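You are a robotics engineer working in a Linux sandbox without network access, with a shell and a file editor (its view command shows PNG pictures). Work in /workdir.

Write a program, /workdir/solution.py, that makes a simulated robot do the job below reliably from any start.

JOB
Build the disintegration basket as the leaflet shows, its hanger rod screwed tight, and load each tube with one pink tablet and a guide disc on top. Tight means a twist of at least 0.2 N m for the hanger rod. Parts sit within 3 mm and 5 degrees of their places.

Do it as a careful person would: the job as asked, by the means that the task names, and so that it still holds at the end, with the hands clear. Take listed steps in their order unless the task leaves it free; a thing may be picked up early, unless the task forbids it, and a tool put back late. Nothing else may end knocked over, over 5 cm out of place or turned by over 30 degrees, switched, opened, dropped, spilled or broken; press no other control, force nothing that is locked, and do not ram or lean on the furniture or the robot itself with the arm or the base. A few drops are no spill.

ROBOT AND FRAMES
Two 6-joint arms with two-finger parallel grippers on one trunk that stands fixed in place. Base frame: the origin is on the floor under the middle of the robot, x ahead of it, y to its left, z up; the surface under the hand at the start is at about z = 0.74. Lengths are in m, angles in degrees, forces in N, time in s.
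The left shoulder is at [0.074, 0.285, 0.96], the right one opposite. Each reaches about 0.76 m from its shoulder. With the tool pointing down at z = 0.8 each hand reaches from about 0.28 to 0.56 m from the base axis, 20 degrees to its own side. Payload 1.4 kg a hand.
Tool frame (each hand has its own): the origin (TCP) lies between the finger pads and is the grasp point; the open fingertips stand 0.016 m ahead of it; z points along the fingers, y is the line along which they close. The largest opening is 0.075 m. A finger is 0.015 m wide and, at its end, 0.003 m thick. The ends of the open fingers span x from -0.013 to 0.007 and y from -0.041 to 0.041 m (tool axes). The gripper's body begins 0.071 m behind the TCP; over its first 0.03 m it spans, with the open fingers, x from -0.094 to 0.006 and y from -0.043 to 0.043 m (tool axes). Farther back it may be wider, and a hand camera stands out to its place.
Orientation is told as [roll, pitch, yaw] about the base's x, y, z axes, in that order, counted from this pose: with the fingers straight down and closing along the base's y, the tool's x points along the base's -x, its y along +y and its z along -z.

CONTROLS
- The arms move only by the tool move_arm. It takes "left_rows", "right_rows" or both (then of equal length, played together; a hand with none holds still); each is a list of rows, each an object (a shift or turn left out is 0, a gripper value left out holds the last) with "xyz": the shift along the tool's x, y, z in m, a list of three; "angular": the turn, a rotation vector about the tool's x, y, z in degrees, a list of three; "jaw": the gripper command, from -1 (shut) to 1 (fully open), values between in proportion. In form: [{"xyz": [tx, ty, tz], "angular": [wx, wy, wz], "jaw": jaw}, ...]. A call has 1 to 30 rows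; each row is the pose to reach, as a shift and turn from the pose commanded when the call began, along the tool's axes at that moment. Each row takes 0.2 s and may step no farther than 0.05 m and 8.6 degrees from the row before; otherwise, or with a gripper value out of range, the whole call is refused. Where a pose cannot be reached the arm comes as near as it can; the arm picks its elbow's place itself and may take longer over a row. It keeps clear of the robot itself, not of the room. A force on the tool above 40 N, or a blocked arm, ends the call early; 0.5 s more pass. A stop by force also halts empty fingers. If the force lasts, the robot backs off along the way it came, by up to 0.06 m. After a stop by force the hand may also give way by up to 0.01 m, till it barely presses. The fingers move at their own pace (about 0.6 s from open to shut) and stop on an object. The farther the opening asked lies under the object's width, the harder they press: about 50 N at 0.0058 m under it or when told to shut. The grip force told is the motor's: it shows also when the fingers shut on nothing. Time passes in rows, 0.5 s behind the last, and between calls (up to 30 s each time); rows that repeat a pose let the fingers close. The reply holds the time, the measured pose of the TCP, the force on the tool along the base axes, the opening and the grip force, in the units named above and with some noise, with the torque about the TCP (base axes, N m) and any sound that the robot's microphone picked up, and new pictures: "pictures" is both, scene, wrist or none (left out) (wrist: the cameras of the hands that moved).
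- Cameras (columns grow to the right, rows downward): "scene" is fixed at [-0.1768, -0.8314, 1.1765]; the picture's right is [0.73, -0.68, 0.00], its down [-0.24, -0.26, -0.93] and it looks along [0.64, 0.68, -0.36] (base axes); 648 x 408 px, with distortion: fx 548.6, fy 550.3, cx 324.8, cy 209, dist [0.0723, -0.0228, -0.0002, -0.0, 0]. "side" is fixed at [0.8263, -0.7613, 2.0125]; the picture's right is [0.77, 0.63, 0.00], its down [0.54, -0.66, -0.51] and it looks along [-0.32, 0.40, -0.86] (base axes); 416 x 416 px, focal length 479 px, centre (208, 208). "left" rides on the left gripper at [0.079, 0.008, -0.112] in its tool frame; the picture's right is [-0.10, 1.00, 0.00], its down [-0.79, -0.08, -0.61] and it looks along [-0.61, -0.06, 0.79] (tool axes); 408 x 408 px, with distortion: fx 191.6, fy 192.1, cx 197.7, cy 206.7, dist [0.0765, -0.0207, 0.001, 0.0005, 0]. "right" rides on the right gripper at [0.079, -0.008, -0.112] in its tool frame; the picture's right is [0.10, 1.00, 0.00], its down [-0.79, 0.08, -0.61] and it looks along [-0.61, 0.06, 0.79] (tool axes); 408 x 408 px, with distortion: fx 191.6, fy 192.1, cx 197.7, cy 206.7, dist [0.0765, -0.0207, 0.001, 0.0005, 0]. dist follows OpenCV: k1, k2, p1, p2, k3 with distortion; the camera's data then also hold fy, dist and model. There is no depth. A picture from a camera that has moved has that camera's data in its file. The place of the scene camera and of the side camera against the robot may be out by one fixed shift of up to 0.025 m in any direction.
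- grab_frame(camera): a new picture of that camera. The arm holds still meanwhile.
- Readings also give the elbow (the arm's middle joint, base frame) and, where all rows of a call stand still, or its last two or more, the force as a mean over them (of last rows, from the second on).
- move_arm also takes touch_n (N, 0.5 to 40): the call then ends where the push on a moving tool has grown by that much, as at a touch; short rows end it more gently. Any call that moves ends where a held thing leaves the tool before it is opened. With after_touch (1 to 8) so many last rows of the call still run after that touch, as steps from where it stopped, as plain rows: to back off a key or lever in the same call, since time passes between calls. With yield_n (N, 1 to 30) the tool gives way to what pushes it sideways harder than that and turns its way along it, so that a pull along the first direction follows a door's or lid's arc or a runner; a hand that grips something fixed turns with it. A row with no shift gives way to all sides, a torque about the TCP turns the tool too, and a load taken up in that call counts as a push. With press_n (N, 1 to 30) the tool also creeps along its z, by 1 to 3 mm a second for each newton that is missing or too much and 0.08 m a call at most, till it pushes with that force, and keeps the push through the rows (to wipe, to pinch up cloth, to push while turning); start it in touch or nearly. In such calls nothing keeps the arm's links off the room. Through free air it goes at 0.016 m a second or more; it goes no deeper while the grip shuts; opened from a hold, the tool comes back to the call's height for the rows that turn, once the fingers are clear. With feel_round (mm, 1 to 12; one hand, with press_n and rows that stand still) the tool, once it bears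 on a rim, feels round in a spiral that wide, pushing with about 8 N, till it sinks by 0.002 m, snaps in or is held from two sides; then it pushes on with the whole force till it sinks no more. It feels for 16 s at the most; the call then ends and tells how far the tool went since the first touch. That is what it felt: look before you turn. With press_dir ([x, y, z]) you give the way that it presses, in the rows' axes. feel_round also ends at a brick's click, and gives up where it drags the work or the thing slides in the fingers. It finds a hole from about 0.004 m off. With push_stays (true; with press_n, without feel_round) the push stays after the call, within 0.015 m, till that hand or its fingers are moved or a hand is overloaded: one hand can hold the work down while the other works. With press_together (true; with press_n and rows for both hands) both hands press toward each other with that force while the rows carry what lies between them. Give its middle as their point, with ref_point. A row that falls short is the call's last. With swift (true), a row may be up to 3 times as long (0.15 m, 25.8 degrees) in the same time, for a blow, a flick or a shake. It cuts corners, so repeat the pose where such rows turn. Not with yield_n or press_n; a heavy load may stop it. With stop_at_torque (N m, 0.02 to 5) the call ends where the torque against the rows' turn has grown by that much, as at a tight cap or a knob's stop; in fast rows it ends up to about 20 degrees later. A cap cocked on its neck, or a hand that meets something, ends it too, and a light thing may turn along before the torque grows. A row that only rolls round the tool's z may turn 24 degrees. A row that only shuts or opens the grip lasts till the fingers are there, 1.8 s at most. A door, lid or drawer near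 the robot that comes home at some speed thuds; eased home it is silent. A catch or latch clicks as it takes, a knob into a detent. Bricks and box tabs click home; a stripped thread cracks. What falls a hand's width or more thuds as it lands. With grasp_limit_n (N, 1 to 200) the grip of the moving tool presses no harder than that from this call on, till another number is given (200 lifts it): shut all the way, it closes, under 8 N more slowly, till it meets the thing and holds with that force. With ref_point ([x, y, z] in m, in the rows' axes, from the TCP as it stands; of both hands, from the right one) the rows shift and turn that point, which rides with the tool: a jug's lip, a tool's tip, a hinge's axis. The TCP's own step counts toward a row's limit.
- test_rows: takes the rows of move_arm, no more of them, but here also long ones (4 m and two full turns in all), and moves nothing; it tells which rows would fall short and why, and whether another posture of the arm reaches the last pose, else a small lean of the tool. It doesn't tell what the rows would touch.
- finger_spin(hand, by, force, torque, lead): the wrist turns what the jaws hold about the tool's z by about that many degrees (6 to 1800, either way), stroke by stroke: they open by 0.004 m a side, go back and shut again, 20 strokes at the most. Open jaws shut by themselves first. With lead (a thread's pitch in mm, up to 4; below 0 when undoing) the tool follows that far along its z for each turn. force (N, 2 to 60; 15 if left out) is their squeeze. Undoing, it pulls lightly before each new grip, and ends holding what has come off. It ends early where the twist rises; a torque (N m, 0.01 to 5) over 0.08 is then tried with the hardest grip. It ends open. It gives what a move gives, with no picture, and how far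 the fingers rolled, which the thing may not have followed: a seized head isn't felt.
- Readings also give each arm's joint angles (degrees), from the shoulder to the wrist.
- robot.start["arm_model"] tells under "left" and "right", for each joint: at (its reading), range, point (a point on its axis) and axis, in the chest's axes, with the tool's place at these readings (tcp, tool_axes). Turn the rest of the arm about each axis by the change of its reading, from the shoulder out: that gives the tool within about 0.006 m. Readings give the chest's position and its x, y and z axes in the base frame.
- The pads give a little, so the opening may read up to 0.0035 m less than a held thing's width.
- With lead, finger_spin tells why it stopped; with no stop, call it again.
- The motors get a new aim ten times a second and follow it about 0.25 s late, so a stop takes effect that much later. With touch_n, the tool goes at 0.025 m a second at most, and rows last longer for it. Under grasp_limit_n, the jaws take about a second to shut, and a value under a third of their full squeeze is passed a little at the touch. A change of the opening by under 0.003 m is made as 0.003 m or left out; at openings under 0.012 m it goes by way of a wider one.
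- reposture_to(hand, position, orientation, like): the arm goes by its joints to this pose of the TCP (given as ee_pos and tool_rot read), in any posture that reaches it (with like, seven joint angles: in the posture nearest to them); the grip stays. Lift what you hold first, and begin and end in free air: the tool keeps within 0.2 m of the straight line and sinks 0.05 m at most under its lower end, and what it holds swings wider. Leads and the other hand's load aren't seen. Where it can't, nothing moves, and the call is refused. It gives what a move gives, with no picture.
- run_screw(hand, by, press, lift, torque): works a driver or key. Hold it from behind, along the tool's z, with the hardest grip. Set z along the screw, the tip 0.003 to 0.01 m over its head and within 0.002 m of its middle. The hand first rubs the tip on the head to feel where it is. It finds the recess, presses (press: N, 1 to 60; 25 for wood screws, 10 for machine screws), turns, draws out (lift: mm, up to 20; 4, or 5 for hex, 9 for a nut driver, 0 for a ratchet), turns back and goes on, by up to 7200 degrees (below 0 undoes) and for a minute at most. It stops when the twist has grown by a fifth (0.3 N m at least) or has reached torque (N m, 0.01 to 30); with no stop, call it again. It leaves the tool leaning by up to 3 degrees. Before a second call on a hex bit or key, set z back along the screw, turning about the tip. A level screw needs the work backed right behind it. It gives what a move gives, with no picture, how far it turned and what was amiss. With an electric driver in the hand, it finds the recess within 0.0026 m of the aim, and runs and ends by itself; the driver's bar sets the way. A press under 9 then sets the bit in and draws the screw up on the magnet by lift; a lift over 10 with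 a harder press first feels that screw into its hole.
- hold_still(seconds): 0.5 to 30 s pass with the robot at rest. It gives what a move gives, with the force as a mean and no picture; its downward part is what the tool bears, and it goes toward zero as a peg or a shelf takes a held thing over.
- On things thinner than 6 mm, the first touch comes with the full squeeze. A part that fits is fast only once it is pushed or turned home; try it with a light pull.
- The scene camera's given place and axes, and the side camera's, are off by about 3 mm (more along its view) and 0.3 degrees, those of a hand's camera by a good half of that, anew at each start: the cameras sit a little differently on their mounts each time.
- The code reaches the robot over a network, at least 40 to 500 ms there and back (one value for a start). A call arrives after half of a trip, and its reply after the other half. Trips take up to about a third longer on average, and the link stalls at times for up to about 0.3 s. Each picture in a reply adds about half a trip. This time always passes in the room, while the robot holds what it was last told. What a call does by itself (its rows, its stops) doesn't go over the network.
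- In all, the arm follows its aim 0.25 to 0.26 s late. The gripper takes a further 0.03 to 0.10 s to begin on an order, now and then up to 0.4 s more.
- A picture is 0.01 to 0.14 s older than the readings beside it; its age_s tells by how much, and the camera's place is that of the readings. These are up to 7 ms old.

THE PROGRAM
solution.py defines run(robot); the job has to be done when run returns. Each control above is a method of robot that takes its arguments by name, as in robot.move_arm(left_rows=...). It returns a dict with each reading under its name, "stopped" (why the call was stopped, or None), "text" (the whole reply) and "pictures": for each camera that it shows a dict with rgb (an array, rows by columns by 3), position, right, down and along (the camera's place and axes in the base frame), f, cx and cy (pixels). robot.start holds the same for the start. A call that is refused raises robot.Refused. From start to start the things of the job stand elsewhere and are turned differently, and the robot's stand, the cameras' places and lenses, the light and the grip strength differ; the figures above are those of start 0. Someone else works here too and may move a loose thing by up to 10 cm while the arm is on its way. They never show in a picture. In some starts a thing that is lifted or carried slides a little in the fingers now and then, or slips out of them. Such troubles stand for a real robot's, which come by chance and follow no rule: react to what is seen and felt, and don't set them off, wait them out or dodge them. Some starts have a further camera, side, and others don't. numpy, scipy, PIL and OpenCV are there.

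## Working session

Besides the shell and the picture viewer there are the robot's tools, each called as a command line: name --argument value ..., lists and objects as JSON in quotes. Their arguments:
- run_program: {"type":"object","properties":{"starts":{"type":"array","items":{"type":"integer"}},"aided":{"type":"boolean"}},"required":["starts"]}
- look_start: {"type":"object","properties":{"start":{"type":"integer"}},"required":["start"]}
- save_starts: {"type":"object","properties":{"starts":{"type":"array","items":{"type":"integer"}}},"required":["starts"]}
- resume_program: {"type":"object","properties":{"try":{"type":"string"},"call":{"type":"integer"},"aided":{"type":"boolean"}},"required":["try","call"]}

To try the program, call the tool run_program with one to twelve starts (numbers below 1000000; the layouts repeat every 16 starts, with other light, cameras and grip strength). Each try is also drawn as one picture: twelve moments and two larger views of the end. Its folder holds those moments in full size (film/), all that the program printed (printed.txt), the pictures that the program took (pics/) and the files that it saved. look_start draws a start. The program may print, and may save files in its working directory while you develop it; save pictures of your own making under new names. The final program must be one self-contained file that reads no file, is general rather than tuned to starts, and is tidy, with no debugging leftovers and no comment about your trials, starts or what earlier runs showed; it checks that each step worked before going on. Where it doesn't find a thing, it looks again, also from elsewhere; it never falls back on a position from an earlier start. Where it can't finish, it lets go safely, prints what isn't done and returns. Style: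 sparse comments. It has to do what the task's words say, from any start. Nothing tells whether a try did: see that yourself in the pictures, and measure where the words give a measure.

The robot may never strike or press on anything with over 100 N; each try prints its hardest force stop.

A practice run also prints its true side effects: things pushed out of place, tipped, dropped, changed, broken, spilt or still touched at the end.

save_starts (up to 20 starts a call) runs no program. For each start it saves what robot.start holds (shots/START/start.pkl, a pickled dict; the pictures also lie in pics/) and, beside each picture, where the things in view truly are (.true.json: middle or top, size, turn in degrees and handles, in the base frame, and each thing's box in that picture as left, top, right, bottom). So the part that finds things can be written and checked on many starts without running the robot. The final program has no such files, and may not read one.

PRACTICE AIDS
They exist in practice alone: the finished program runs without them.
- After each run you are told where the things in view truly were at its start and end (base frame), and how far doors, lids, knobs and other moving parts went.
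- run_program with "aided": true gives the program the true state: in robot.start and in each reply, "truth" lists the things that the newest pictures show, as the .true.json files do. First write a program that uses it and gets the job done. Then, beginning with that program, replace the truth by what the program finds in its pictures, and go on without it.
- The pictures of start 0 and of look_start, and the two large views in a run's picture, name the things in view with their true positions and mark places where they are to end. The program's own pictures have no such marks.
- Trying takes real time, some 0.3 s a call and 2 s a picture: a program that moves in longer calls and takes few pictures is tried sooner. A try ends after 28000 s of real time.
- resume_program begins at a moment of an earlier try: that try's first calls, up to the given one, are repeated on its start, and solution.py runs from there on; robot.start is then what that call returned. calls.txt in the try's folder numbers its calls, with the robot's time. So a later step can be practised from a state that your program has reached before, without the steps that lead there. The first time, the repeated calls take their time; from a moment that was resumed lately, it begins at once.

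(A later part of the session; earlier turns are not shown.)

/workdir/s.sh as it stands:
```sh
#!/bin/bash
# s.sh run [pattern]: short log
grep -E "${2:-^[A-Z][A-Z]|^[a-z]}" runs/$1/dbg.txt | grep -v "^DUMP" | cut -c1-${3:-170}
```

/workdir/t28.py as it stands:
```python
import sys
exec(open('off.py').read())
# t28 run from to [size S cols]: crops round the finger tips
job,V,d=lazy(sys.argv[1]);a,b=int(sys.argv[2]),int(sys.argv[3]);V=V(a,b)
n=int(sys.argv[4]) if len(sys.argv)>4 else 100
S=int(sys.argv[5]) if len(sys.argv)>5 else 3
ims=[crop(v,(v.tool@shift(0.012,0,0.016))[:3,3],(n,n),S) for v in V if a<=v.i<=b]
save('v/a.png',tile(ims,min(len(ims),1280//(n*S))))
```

```bash
cd /workdir && for r in 035_start55 035_start69 035_start42; do echo == $r; ./s.sh $r "^(SETBACK|FETCH|DRAG|DISC|ROD|TOP|TUBE)" 110; done; grep -h "  rim" runs/035_start55/dbg.txt | head -8
```

```text
== 035_start55
TUBE 5 [405.52 419.39 778.98] ('left', 3.2, True, 35, 35) call 39
TUBE 4 [389.25 159.3  778.84] ('left', 4.9, True, 30, 30) call 79
TUBE 1 [315.69  55.54 778.85] ('left', 3.1, True, 35, 35) call 117
TUBE 2 [435.73 567.17 778.94] ('left', 4.1, True, 15, 15) call 154
TUBE 3 [597.75 350.3  786.79] ('left', 5.7, True, 40, 40) call 184
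TUBE 0 [622.06 109.73 779.01] ('left', 5.9, True, 40, 40) call 212
TOP PLATE 0 [364.63 315.08 749.23] ('left', 3.1, True, 30, 30) call 262
ROD 0 [524.49 -95.33 830.  ] ('left', 5.7, True, 40, 40) call 313
DISC 1 [444.3  -11.25 758.94] ('left', 6.0, True, 20, 20) call 615
DISC 2 [443.36 -57.29 758.91] ('left', 6.7, True, 20, 20) call 675
DISC 0 [ 442.72 -103.16  758.98] ('left', 7.8, True, 25, 25) call 710
DISC 3 [ 441.01 -241.35  758.95] ('right', 9.6, True, 35, 35) call 759
SETBACK out of reach call 828
DISC 4 [325.48  92.53 744.87] ('left', 9.3, True, 20, 20) call 861
DISC 5 [ 441.83 -149.59  758.76] ('left', 11.4, True, 30, 30) call 903
DISC 3 [ 441.33 -195.65  758.81] ('right', 11.5, True, 40, 40) call 981
== 035_start69
FETCH tablet [ 713.93 -256.26  743.  ] None call 36
DRAG tablet [ 713.93 -256.26  743.  ] 0 inf ()
FETCH tablet [ 713.93 -256.26  743.  ] None call 36
DRAG tablet [ 713.93 -256.26  743.  ] 0 inf ()
DRAG tablet [474.96 -58.5  743.04] 78 6.046017469514908 ('right', array([-16.67,  24.94,   0.  ]), array([ 27.
FETCH tablet [474.96 -58.5  743.04] None call 36
DRAG tablet [474.36 -65.98 743.01] 77 6.002594319307586 ('right', array([-16.67,  24.94,   0.  ]), array([ 27.
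FETCH tablet [474.36 -65.98 743.01] None call 70
TUBE 4 [740.39 157.01 752.85] None call 104
FETCH tube [740.39 157.01 752.85] ('left', 14.5, 44, 49) call 104
TUBE 4 [709.38  22.98 752.95] None call 143
FETCH tube [709.38  22.98 752.95] None call 143
DRAG tube [709.38  22.98 752.95] 13 10.909659614074801 ('left', array([-74.74,  -6.26,   0.  ]), array([-26.18
TUBE 4 [372.81 -91.53 778.86] ('right', 3.3, True, 35, 35) call 175
TUBE 5 [432.24  54.01 778.84] ('right', 6.2, True, 40, 40) call 226
TUBE 0 [579.49 341.09 778.83] ('left', 3.5, True, 35, 35) call 259
TUBE 1 [ 664.04 -143.14  778.91] ('right', 4.3, True, 40, 40) call 289
TUBE 2 [338.21 150.19 752.82] ('left', 9.1, True, 26, 65) call 552
SETBACK the lower plate is not in its place call 568
DRAG tablet [475.74 -72.34 743.03] 50 6.150705642576236 ('left', array([-16.67,  24.94,   0.  ]), array([-40.1
FETCH tablet [475.74 -72.34 743.03] None call 612
TUBE 2 [370.06  88.42 752.36] ('left', 6.6, True, 30, 60) call 662
TUBE 3 [ 446.06 -103.27  760.09] ('right', 6.5, False, 37, 60) call 719
TUBE 3 [370.42 -90.32 779.  ] ('right', 4.4, True, 30, 30) call 750
TUBE 1 [650.66  20.46 752.78] ('left', 16.3, False, 50, 40) call 779
SETBACK out of reach call 783
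TUBE 1 [ 727.12 -172.4   752.75] None call 816
FETCH tube [ 727.12 -172.4   752.75] ('right', 14.9, 37, 31) call 816
TUBE 1 [650.76  20.53 752.94] ('left', 15.4, False, 50, 40) call 852
SETBACK out of reach call 855
TUBE 1 [366.57 -87.2  752.87] ('right', 5.5, False, 29, 60) call 871
TUBE 1 [370.42 -90.32 779.  ] ('right', 5.9, True, 35, 35) call 896
TUBE 4 [651.    20.23 752.63] None call 926
DRAG tube [651.    20.23 752.63] 12 45.23485863045141 ('right', array([  1.77, -29.95,  -0.  ]), array([  40.6
FETCH tube [651.    20.23 752.63] None call 926
TUBE 4 [661.51 -13.19 752.97] ('left', 12.4, False, 50, 40) call 957
SETBACK the tube is not where it was call 958
TUBE 4 [661.09 -12.64 752.87] ('left', 13.8, False, 50, 40) call 992
SETBACK the tube is not where it was call 998
TUBE 4 [657.54 -13.43 753.26] ('left', 14.1, False, 49, 40) call 1014
DRAG tube [657.54 -13.43 753.26] 14 11.498120449292669 ('right', array([-9.63, 43.96,  0.  ]), array([  9.02, 
FETCH tube [657.54 -13.43 753.26] None call 1014
SETBACK the tube is not where it was call 1016
TUBE 4 [657.07 -13.17 752.54] None call 1033
FETCH tube [657.07 -13.17 752.54] ('left', 10.5, 42, 50) call 1033
TUBE 4 [370.98  89.68 779.  ] ('right', 6.2, True, 40, 40) call 1064
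TOP PLATE 0 [469.1  267.57 749.17] ('left', 4.4, True, 35, 35) call 1127
ROD 0 [ 652.74 -272.72  830.  ] ('right', 5.0, True, 35, 35) call 1184
DRAG tablet [ 714.68 -255.95  743.15] 24 10.727359103497793 ('right', array([-33.33,  49.89,   0.  ]), array([
FETCH tablet [ 714.68 -255.95  743.15] None call 1456
FETCH tablet [ 715.08 -255.22  743.22] ('right', 11.3, 42, 43) call 1491
DISC 2 [ 547.12 -308.96  758.95] ('right', 6.2, True, 30, 30) call 1540
SETBACK the disc does not go in call 1710
DISC 1 [ 369.79 -178.5   744.99] ('left', 6.7, True, 30, 30) call 1738
DISC 2 [ 543.88 -355.02  758.99] ('right', 7.6, True, 30, 30) call 1772
DISC 3 [ 540.44 -401.08  758.89] ('right', 9.0, True, 30, 30) call 1845
DISC 5 [ 551.87 -262.92  758.97] ('right', 11.3, True, 30, 30) call 1913
DISC 4 [ 537.65 -447.64  758.99] ('right', 16.1, True, 40, 40) call 2030
SETBACK the disc does not go in call 2143
== 035_start42
TUBE 5 [327.3   -9.1  778.79] ('left', 3.2, True, 35, 35) call 38
TUBE 4 [302.98  75.26 778.76] ('left', 4.1, True, 30, 30) call 76
TUBE 0 [506.9  365.52 778.81] ('left', 3.2, True, 35, 35) call 112
TUBE 1 [252.91 -22.33 778.86] ('right', 3.4, True, 30, 30) call 148
TUBE 3 [505.23 214.63 786.94] ('left', 4.8, True, 35, 35) call 179
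TUBE 2 [316.32 370.34 778.77] ('left', 5.8, True, 20, 20) call 215
TOP PLATE 0 [290.53 186.75 749.24] ('right', 3.4, True, 31, 30) call 260
ROD 0 [ 526.19 -136.89  830.  ] ('right', 3.5, True, 30, 30) call 294
SETBACK the rod does not go in call 616
  rim 0 0.99 [ 0.83 -0.3  -0.93]
  rim 1 0.98 [ 0.58 -0.49 -1.17]
  rim 2 0.97 [ 0.48  0.35 -1.22]
  rim 3 0.93 [ 0.15 -0.67 -1.2 ]
  rim 4 0.98 [ 0.57  0.28 -1.29]
  rim 5 0.99 [ 0.45  0.02 -1.02]
```

```bash
cd /workdir && grep -vE "glide" runs/035_start42/dbg.txt | sed 's/ \+/ /g' | awk '/^ROD/{f=1} f' | cut -c1-100 | head -50; grep calibration runs/035_start{42,69,55}/dbg.txt | cut -c1-330; python3 t28.py 035_start42 294 380 110 3
```

```text
ROD 0 [ 526.19 -136.89 830. ] ('right', 3.5, True, 30, 30) call 294
 go right 2 0 -3 [ 522. -138. 897.] [19. 34. 81. 34. -1. -1.]
 sight rod 0.59 84 [ 2.22 1.24 -0.68]
 sight rod 0.56 160 [ 0.25 0.33 -0.23]
 tips 86.59299671563629 [ 0.5 -0.16 1.27]
 width 0.025 53.1
 go right 4 5 -2 [450. -13. 978.] [35. 31. 68. 51. -2. -4.]
 slid 75 106 [-2.6 0.68 4.24] [-0.39 -2.65 0.3 ]
 load [106. 0.84] [-2.6 0.68 4.24] [-0.39 -2.65 0.3 ]
 top plate 0.59 122 [-0.41 -0.41 0.36] [ 0.04 0.01 -0.05]
 slid 101 102 [-0.11 -0.01 0.42] [ 0.07 0.04 -0.04]
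 load [101. 0.8] [-0.04 -0.02 0.29] [ 0.07 -0. -0.03]
 top plate 0.53 110 [-0.48 -0.66 0.37] [-0.02 0.02 0.19]
 enter [0. 0. 0.] [ 0.17 -0.08 -2.32]
 slid 108 108 [ 0.02 -0.01 -0.17] [ 0.04 0.05 -0.02]
 load [108. 0.86] [ 0. -0.01 -0.12] [ 0.04 0.06 -0.02]
 top plate 0.62 127 [-0.49 -0.9 0.67] [-0.03 -0.02 0.15]
 slid 110 110 [-0.03 0.01 0.01] [ 0.02 -0.02 -0.01]
 load [110. 0.87] [-0.02 0.01 -0. ] [ 0.01 -0.03 -0.01]
 top plate 0.6 124 [-0.57 -0.7 0.55] [-0.01 -0.01 0.12]
 enter [-0. 0. 0.] [ 0.22 -0.14 -2.18]
 slid 99 101 [-0.02 0.03 -0.14] [ 0.14 0.26 -0.09]
 load [99. 0.79] [-0.03 0.02 -0.1 ] [ 0.12 0.25 -0.08]
 top plate 0.57 117 [-0.71 -0.91 0.35] [-0. 0.05 0.23]
 slid 111 111 [-0.11 0.02 0.42] [ 0.02 0.07 -0.02]
 load [111. 0.88] [-0.03 0.01 0.29] [ 0.01 0.04 -0.01]
 top plate 0.57 119 [-0.22 -0.83 0.46] [-0.01 -0.08 -0.26]
 slid 103 109 [-0.77 0.08 1.44] [-0.03 0.54 -0.02]
 load [103. 0.82] [-0.08 0.01 0.21] [-0.05 0.14 0.02]
 top plate 0.57 117 [-0.36 -0.78 0.68] [-0.03 -0. 0.02]
 enter [ 0.09 -1. 0. ] [-0.09 -0. -2.52]
 slid 98 101 [-0.96 0.2 1.9 ] [ 0.13 0.59 -0.16]
 load [98. 0.78] [ 0. 0.03 -0.03] [ 0.07 0.04 -0.05]
 top plate 0.54 111 [-0.54 -0.94 0.29] [-0.08 -0.02 -0.22]
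 slid 111 110 [ 0.15 0.03 -0.2 ] [-0.02 -0.07 -0. ]
 load [111. 0.88] [ 0.1 0.03 -0.12] [-0.02 -0.05 0. ]
 top plate 0.55 114 [ 0.09 -1.18 0.33] [ 0.06 0.08 -0.06]
 enter [0.7 0.92 0. ] [ 0.56 1.18 -2.44]
 slid 105 104 [-0.44 0.05 0.76] [-0.17 0.43 0.09]
 load [105. 0.83] [-0.27 0.04 0.45] [-0.16 0.33 0.09]
 top plate 0.46 95 [-0.34 -0.22 0.56] [0.03 0.05 0.08]
 slid 99 108 [ 4.44 0.56 11.99] [ 0.53 1.41 -0.59]
 load [99. 0.79] [ 0.1 -0.08 -0.11] [ 0.12 0.08 -0.04]
 top plate 0.59 122 [-0.01 -1.3 0.88] [-0.02 -0.06 -0.08]
 enter [-1.29 -0.23 0. ] [-0.69 0.41 -2.75]
 slid 103 110 [-0.79 0.23 3.78] [ 0.41 7.06 -0.4 ]
 load [103. 0.82] [ 0.14 0.02 -0.56] [ 0.06 0.1 -0.05]
 top plate 0.62 128 [-0.09 -0.87 0.25] [-0.06 0.03 0.09]
 slid 97 97 [ 0.42 -0.09 -0.82] [-0.03 -0.3 0.04]
 load [97. 0.77] [ 0.22 -0.05 -0.42] [-0.01 -0.18 0.02]
runs/035_start42/dbg.txt:calibration 20 [1.1 1.6 2.4 0.7 3.4 2.7 1.6 1.4 1.3 2.8 2.2 3.1 1.4 3.  1.3 2.9 1.5 1.1 3.4 1.8] [ 0.45 -0.01 -0.  ] [array([ 0.09,  0.18,  0.52,  0.84, -0.26,  0.65]), array([ 0.46, -0.22, -0.19, -2.63,  1.61, -0.11])]
runs/035_start69/dbg.txt:calibration 21 [1.5 0.7 1.1 1.  2.6 1.5 1.  1.4 1.9 1.8 1.9 1.8 1.4 1.5 1.  1.2 1.4 1.2 0.9 0.8 0.7] [ 0.55 -0.06 -0.  ] [array([ 0.19, -0.13,  0.23,  1.29,  0.04,  0.33]), array([ 0.25,  0.04, -0.46, -1.41,  0.54, -1.74])]
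runs/035_start55/dbg.txt:calibration 21 [1.9 2.  1.3 0.6 0.9 1.3 1.6 1.  1.6 2.6 3.  2.1 3.6 2.5 1.1 1.1 1.6 2.6 2.1 1.4 2.2] [ 0.51  0.13 -0.02] [array([-0.42,  0.33, -0.32, -4.53,  0.57, -4.62]), array([-0.2 ,  1.1 , -0.55,  2.91,  1.38,  1.63])]
```

View /workdir/v/a.png

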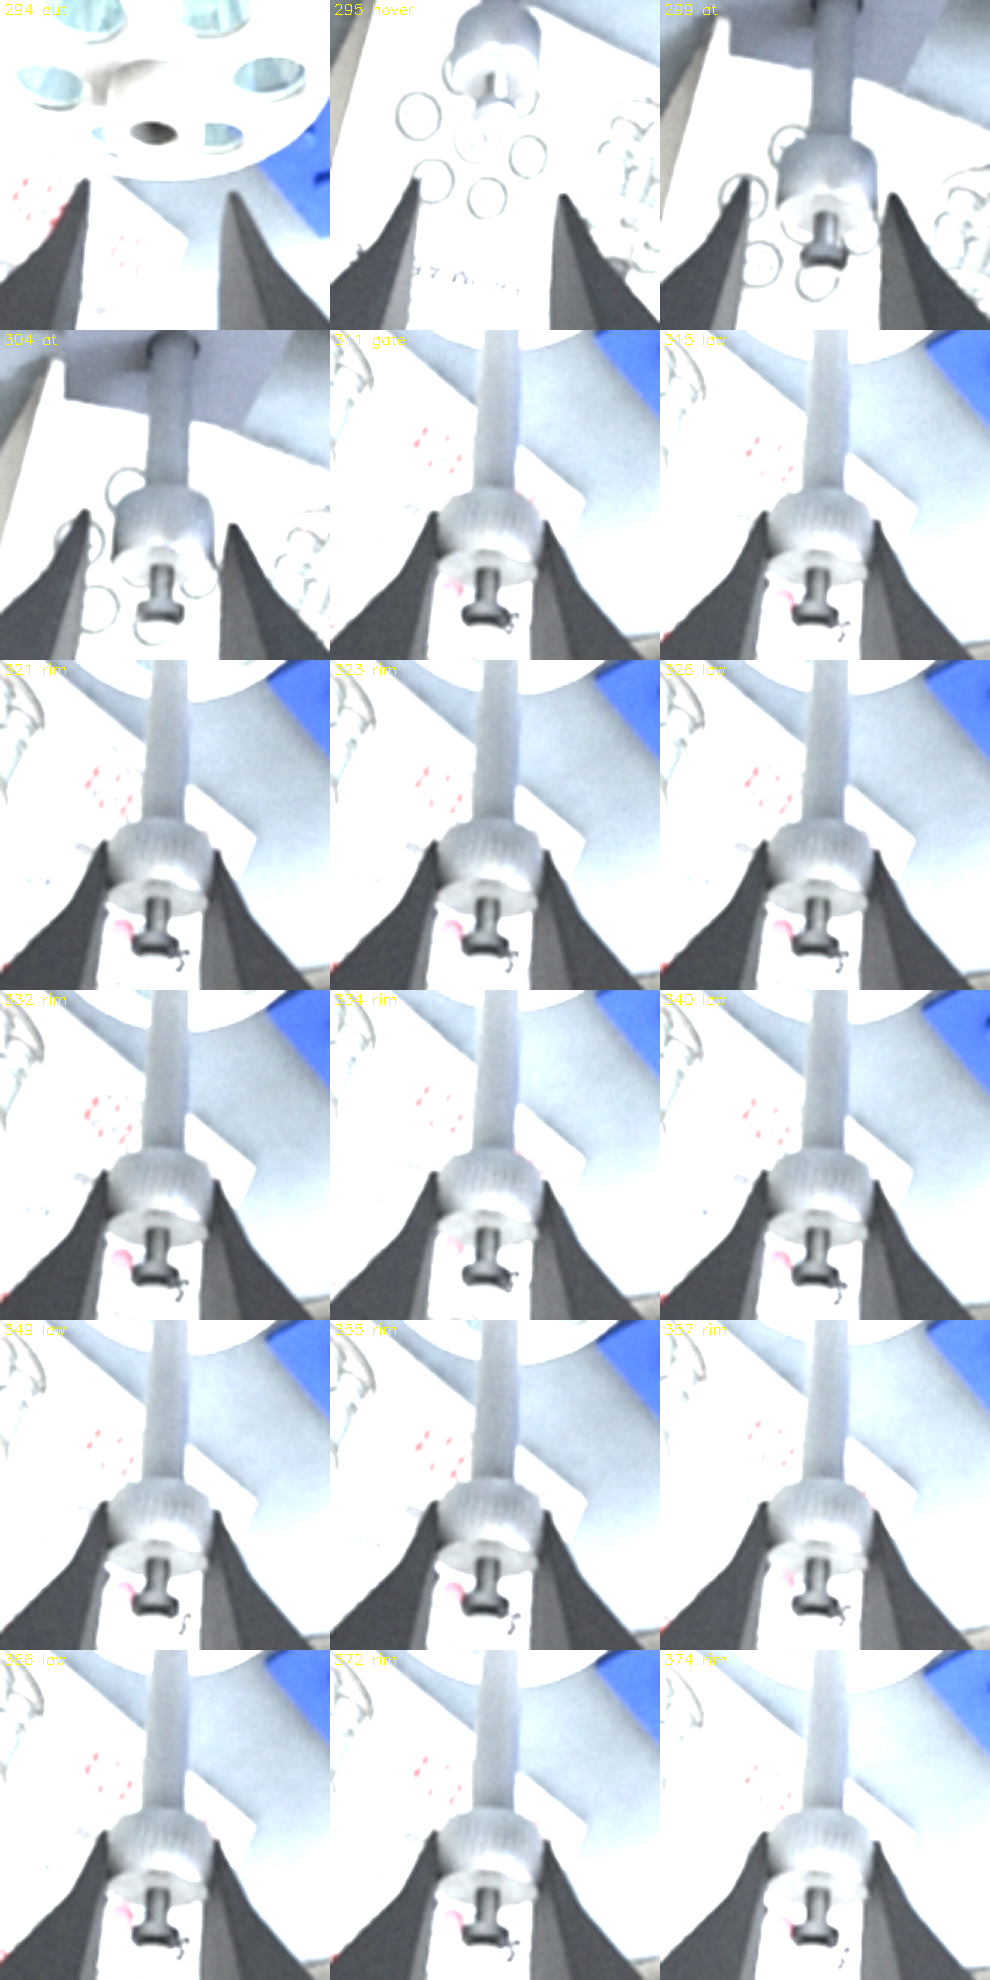

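```bash
cd /workdir && grep -vE "glide" runs/035_start69/dbg.txt | sed 's/ \+/ /g' | awk '/^TUBE 1/{f=1} /^TUBE 2/{if(f)exit} f' | grep -E "TUBE|sight|enter|tips|width|tube" | cut -c1-70; grep -vE "glide" runs/035_start69/dbg.txt | sed 's/ \+/ /g' | awk '/^TUBE 1/{f=1} f' | grep -E "slid|load|lower" | head -9 | cut -c1-80;  grep -E "  rim" runs/035_start69/dbg.txt | head -9; for r in 55 69; do grep -E "^DISC|touch|stir2|SETBACK|  load|tips" runs/035_start$r/dbg.txt | sed 's/\[ */[/g;s/ \+/ /g' | awk '/^DISC/{f=1; printf "\n%s %s",$2,substr($0,index($0,"("),30);n=0} f&&/load/&&n++<1{printf " L%s%s,%s,%s",$2,$3,$4,$5} f&&/stir2/{printf " %s",$4} f&&/tips/{printf " tips %.1f",$2}' | tr -d ']'; done
```

```text
TUBE 1 [ 664.04 -143.14 778.91] ('right', 4.3, True, 40, 40) call 289
 sight tube 0.5 48 [ 2.39 0.92 -2.4 ]
 sight tube 0.56 107 [-0.67 -0.04 0.82]
 tips 57.86908617153668 [-0.49 -0.12 1.48]
 width 0.0247 22.6
 enter [0. 0. 0.] [ 4. 3.06 -0.45]
 enter [-0. 0. 0.] [ 4.11 0.93 -1.56]
 enter [ 0.09 -1. 0. ] [ 2.69 0.79 -1.15]
 enter [0.7 0.92 0. ] [ 1.26 0.72 -0.86]
 enter [-1.29 -0.23 0. ] [ 1.93 1.98 -1.06]
 enter [ 1.23 -0.78 0. ] [ 3.2 0.82 -1.33]
 enter [-0.42 1.56 0. ] [ 1.35 0.56 -0.83]
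 enter [-0.82 -1.57 0. ] [ 3.77 1.27 -0.5 ]
 enter [1.81 0.66 0. ] [ 2.07 1.57 -1.4 ]
 enter [-1.92 0.79 0. ] [ 2.37 1.09 -0.31]
 enter [ 0.95 -2.02 0. ] [ 0.86 1.37 -8.28]
 tube 0.38 9 [-0.46 1.07 -0.06] [-0. -0. -0.]
 slid 31 32 [ 0.79 -0.14 3.28] [ 0.06 2.47 -0.07]
 load [31. 0.46] [ 1.7 -0.13 0.76] [ 0.2 0.67 -0.17]
 lower plate 0.88 117 [-0.33 0.5 0.69] [-0.05 -0.04 -0.13]
 slid 38 37 [ 0.69 -0.32 0.94] [ 0.37 0.04 -0.34]
 load [38. 0.54] [ 0.72 -0.3 0.79] [ 0.34 0.01 -0.31]
 lower plate 0.8 139 [-0.66 0.39 0.1 ] [ 0.06 -0.09 -0.16]
 slid 26 39 [-4.13 -0. 10.14] [ 0.27 7.06 -0.21]
 load [39. 0.53] [-4.13 -0. 10.14] [ 0.27 7.06 -0.21]
 lower plate 0.81 141 [-0.93 0.9 0.07] [ 0.09 0.04 -0.06]
  rim 0 0.98 [-0.38  0.6  -0.89]
  rim 1 0.17 [ 0.32 -1.52  0.11]
  rim 4 0.11 [-0.1   0.35  0.02]
  rim 5 1.0 [-0.44  0.03 -0.95]
  rim 0 0.96 [-0.66  0.74 -1.05]
  rim 5 0.92 [-0.31 -0.02 -1.43]
  rim 0 0.98 [-0.35  0.17 -1.11]
  rim 2 0.97 [-0.37 -0.02 -1.28]
  rim 3 0.99 [ 0.18  0.45 -1.27]

1 ('left', 6.0, True, 20, 20) ca tips 4.9 L0.36[-0.14,-0.01,-0.26 -2.14 -2.14 -2.56
2 ('left', 6.7, True, 20, 20) ca tips 5.0 L0.46[-0.59,0.,-0.56 -3.78
0 ('left', 7.8, True, 25, 25) ca tips 3.2 L0.35[-0.51,-0.01,-0.02 -2.05 -2.77
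3 ('right', 9.6, True, 35, 35) c tips 5.9 L0.05[-1.31,-0.05,-1.11 -2.19 0.11 -2.15
4 ('left', 9.3, True, 20, 20) ca tips 5.7 L0.31[-0.38,0.03,-0.14 -5.38
5 ('left', 11.4, True, 30, 30) c tips 5.1 L0.34[-0.34,0.07,-0.34 -1.57 0.85 -1.73 0.73 -2.4
3 ('right', 11.5, True, 40, 40)  tips 4.7 L0.02[-0.45,0.1,-1.27 -2.28 -0.85 -2.89
2 ('right', 6.2, True, 30, 30) c tips 5.8 L0.07[-0.59,-0.17,-0.82 1.25 1.51 -1.14 2.06 -1.26 2.21
1 ('left', 6.7, True, 30, 30) ca tips 5.4 L0.14[-1.45,-0.15,0.26 -5.83
2 ('right', 7.6, True, 30, 30) c tips 5.7 L0.09[-0.72,-0.27,-0.83 -1.64 -0.85 -3.78
3 ('right', 9.0, True, 30, 30) c tips 5.4 L0.02[-0.02,0.12,-0.99 -2.3 -4.97
5 ('right', 11.3, True, 30, 30)  tips 5.6 L0.1[-0.77,-0.11,-1.5 -2.3 -2.25 -2.37 0.49 -2.76
4 ('right', 16.1, True, 40, 40)  tips 4.7 -1.29 -1.21 -1.37 -0.69 2.05 -1.39
```

```bash
cd /workdir && for r in runs/0{26,27,28,29,30,31,32,34,35}*; do [ -f $r/dbg.txt ] && sed 's/\[ */[/g;s/ \+/ /g' $r/dbg.txt | awk -v r=$(basename $r) '/^(TUBE|TOP|ROD|FETCH)/{h=$1" "substr($0,index($0,"(")); n=0} / slid/{n++; if($3>1.25*$2+5){print r,h,"#"n,$0; w=1}} / enter/&&w{print "     ",$0; w=0}'; done | cut -c1-150
```

```text
030_start48 TUBE ('left', 7.8, True, 45, 45) call 148 #2  slid 13 31 [2.38 -0.06 6.46] [0.57 2.45 -0.58]
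       enter [0. 0. 0.] [1.77 0.09 -8.05]
030_start49 TUBE ('right', 3.3, True, 35, 35) call 157 #1  slid 8 36 [7.47 -0.09 12.42] [0.42 -1.05 -0.29]
       enter [0. 0. 0.] [1.12 2.61 -1.3 ]
030_start49 TUBE ('left', 5.8, True, 40, 40) call 199 #1  slid 15 41 [2.94 0.46 7.12] [-0.09 0.95 0.06]
       enter [0. 0. 0.] [0.85 -2.06 -8.37]
030_start49 ROD ('right', 3.7, True, 30, 30) call 255 #1  slid 89 117 [4.53 0.07 12.98] [0.01 1.62 -0.01]
       enter [0. 0. 0.] [1.52 0.36 -0.65]
034_start39 TUBE ('left', 6.1, True, 40, 40) call 187 #2  slid 21 36 [2.48 -0.07 -2.82] [0.44 6.86 -0.4 ]
034_start39 TUBE ('left', 5.9, True, 20, 20) call 315 #2  slid 11 32 [7.03 1.13 -5.87] [-0.87 8.49 0.4 ]
034_start39 TUBE ('left', 5.7, True, 40, 40) call 367 #2  slid 25 37 [3.14 0.21 -4.37] [0.41 5.93 -0.35]
034_start39 TUBE ('left', 5.7, True, 40, 40) call 367 #3  slid 17 34 [2.83 -0.02 -3.06] [-0.01 11.05 0. ]
       enter [0. 0. 0.] [-0.16 2.44 -0.44]
034_start41 TUBE ('left', 11.1, True, 26, 65) call 259 #1  slid 23 36 [2.45 -0.64 16.41] [0.28 -5.99 -0.54]
034_start41 TUBE ('left', 10.6, True, 34, 55) call 300 #1  slid 27 44 [-2.9 -0.61 5.88] [-0.24 1.87 0.29]
       enter [0. 0. 0.] [0.11 0.32 -4.5 ]
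035_start42 TUBE ('left', 3.2, True, 35, 35) call 112 #1  slid 27 40 [2.42 -0.11 2.32] [0.05 0.49 -0.02]
       enter [0. 0. 0.] [1.26 -0.12 -8.1 ]
035_start42 ROD ('right', 3.5, True, 30, 30) call 294 #1  slid 75 106 [-2.6 0.68 4.24] [-0.39 -2.65 0.3 ]
       enter [0. 0. 0.] [0.17 -0.08 -2.32]
035_start69 TUBE ('right', 3.3, True, 35, 35) call 175 #3  slid 25 38 [-2.61 0.26 13.18] [-0.23 1.44 0.17]
       enter [0. 0. 0.] [-2.64 -0.76 -8.96]
035_start69 TUBE ('right', 4.3, True, 40, 40) call 289 #3  slid 26 39 [-4.13 -0. 10.14] [0.27 7.06 -0.21]
035_start69 TUBE ('right', 4.3, True, 40, 40) call 289 #4  slid 26 39 [-2.1 0.45 4.68] [-0.39 5.98 0.16]
       enter [-0. 0. 0.] [4.11 0.93 -1.56]
035_start69 TUBE ('right', 4.3, True, 40, 40) call 289 #38  slid 31 47 [-1.82 0.86 14.08] [-0.81 -0.55 0.83]
035_start69 TUBE ('right', 4.3, True, 40, 40) call 289 #39  slid 29 43 [-7.8 0.53 1.27] [-0.42 2.62 0.84]
035_start69 TUBE ('right', 4.3, True, 40, 40) call 289 #40  slid 22 40 [6.23 0.12 7.7 ] [-0.1 -0.6 0.04]
       enter [0.95 -2.02 0. ] [0.86 1.37 -8.28]
035_start69 TUBE ('left', 6.6, True, 30, 60) call 662 #4  slid 22 39 [2.88 -0.11 2.25] [0.12 1.19 -0.22]
       enter [-0. 0. 0.] [0.4 -0.6 -3.31]
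035_start69 TUBE ('right', 4.4, True, 30, 30) call 750 #1  slid 5 35 [8.4 0.59 13.75] [-0.38 -2.85 0.29]
       enter [0. 0. 0.] [-0.27 -0.19 -6.91]
```

```bash
cd /workdir && grep -h "^  tube " runs/03*/dbg.txt | awk '{print $2}' | sort -n | tr '\n' ' '; echo; grep -h "sight tube" runs/03*/dbg.txt | awk '{print $3}' | sort -n | head -30| tr '\n' ' '; echo; grep -E "^(TABLET|FETCH|DRAG)" runs/035_start69/dbg.txt | tail -12 | cut -c1-100; grep -n "class Kind" src/p*.py
```

```text
0.38 0.58 0.58 0.62 0.67 0.67 0.67 0.71 0.75 0.75 0.75 0.75 0.75 0.75 0.79 0.79 0.79 0.79 0.79 0.79 0.83 0.88 0.88 0.88 0.88 0.88 0.92 0.92 0.92 0.92 0.92 0.96 0.96 0.96 0.96 0.96 0.96 0.96 1.0 1.0 1.0 1.0 1.0 1.0 1.0 1.0 1.0 1.0 1.0 1.0 1.0 1.0 1.0 1.0 1.0 1.0 1.0 1.0 1.0 1.0 1.0 1.0 1.0 1.0 1.0 1.0 1.0 1.0 1.0 1.0 1.0 1.0 1.0 1.0 
0.17 0.26 0.26 0.28 0.29 0.31 0.32 0.32 0.32 0.32 0.34 0.34 0.34 0.34 0.34 0.35 0.35 0.37 0.37 0.38 0.38 0.38 0.38 0.39 0.39 0.4 0.4 0.42 0.42 0.42 
FETCH tube [657.07 -13.17 752.54] ('left', 10.5, 42, 50) call 1033
TABLET 2 [ 371.36 -235.26  743.23] ('right', 4.5, True, 30, 30) call 1321
TABLET 3 [ 348.97 -412.78  743.18] ('right', 5.3, True, 30, 30) call 1347
TABLET 5 [ 406.14 -366.19  743.11] ('right', 5.4, True, 30, 30) call 1373
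TABLET 1 [ 369.89 -475.44  743.14] ('right', 5.4, True, 30, 30) call 1400
TABLET 0 [460.14 -72.13 743.16] ('right', 6.7, True, 35, 35) call 1430
TABLET 4 [ 714.68 -255.95  743.15] None call 1456
DRAG tablet [ 714.68 -255.95  743.15] 24 10.727359103497793 ('right', array([-33.33,  49.89,   0.  ]
FETCH tablet [ 714.68 -255.95  743.15] None call 1456
TABLET 4 [ 715.08 -255.22  743.22] None call 1491
FETCH tablet [ 715.08 -255.22  743.22] ('right', 11.3, 42, 43) call 1491
TABLET 4 [ 370.15 -180.32  743.25] ('right', 6.3, True, 30, 30) call 1516
src/p6_plan.py:60:class Kind:
```

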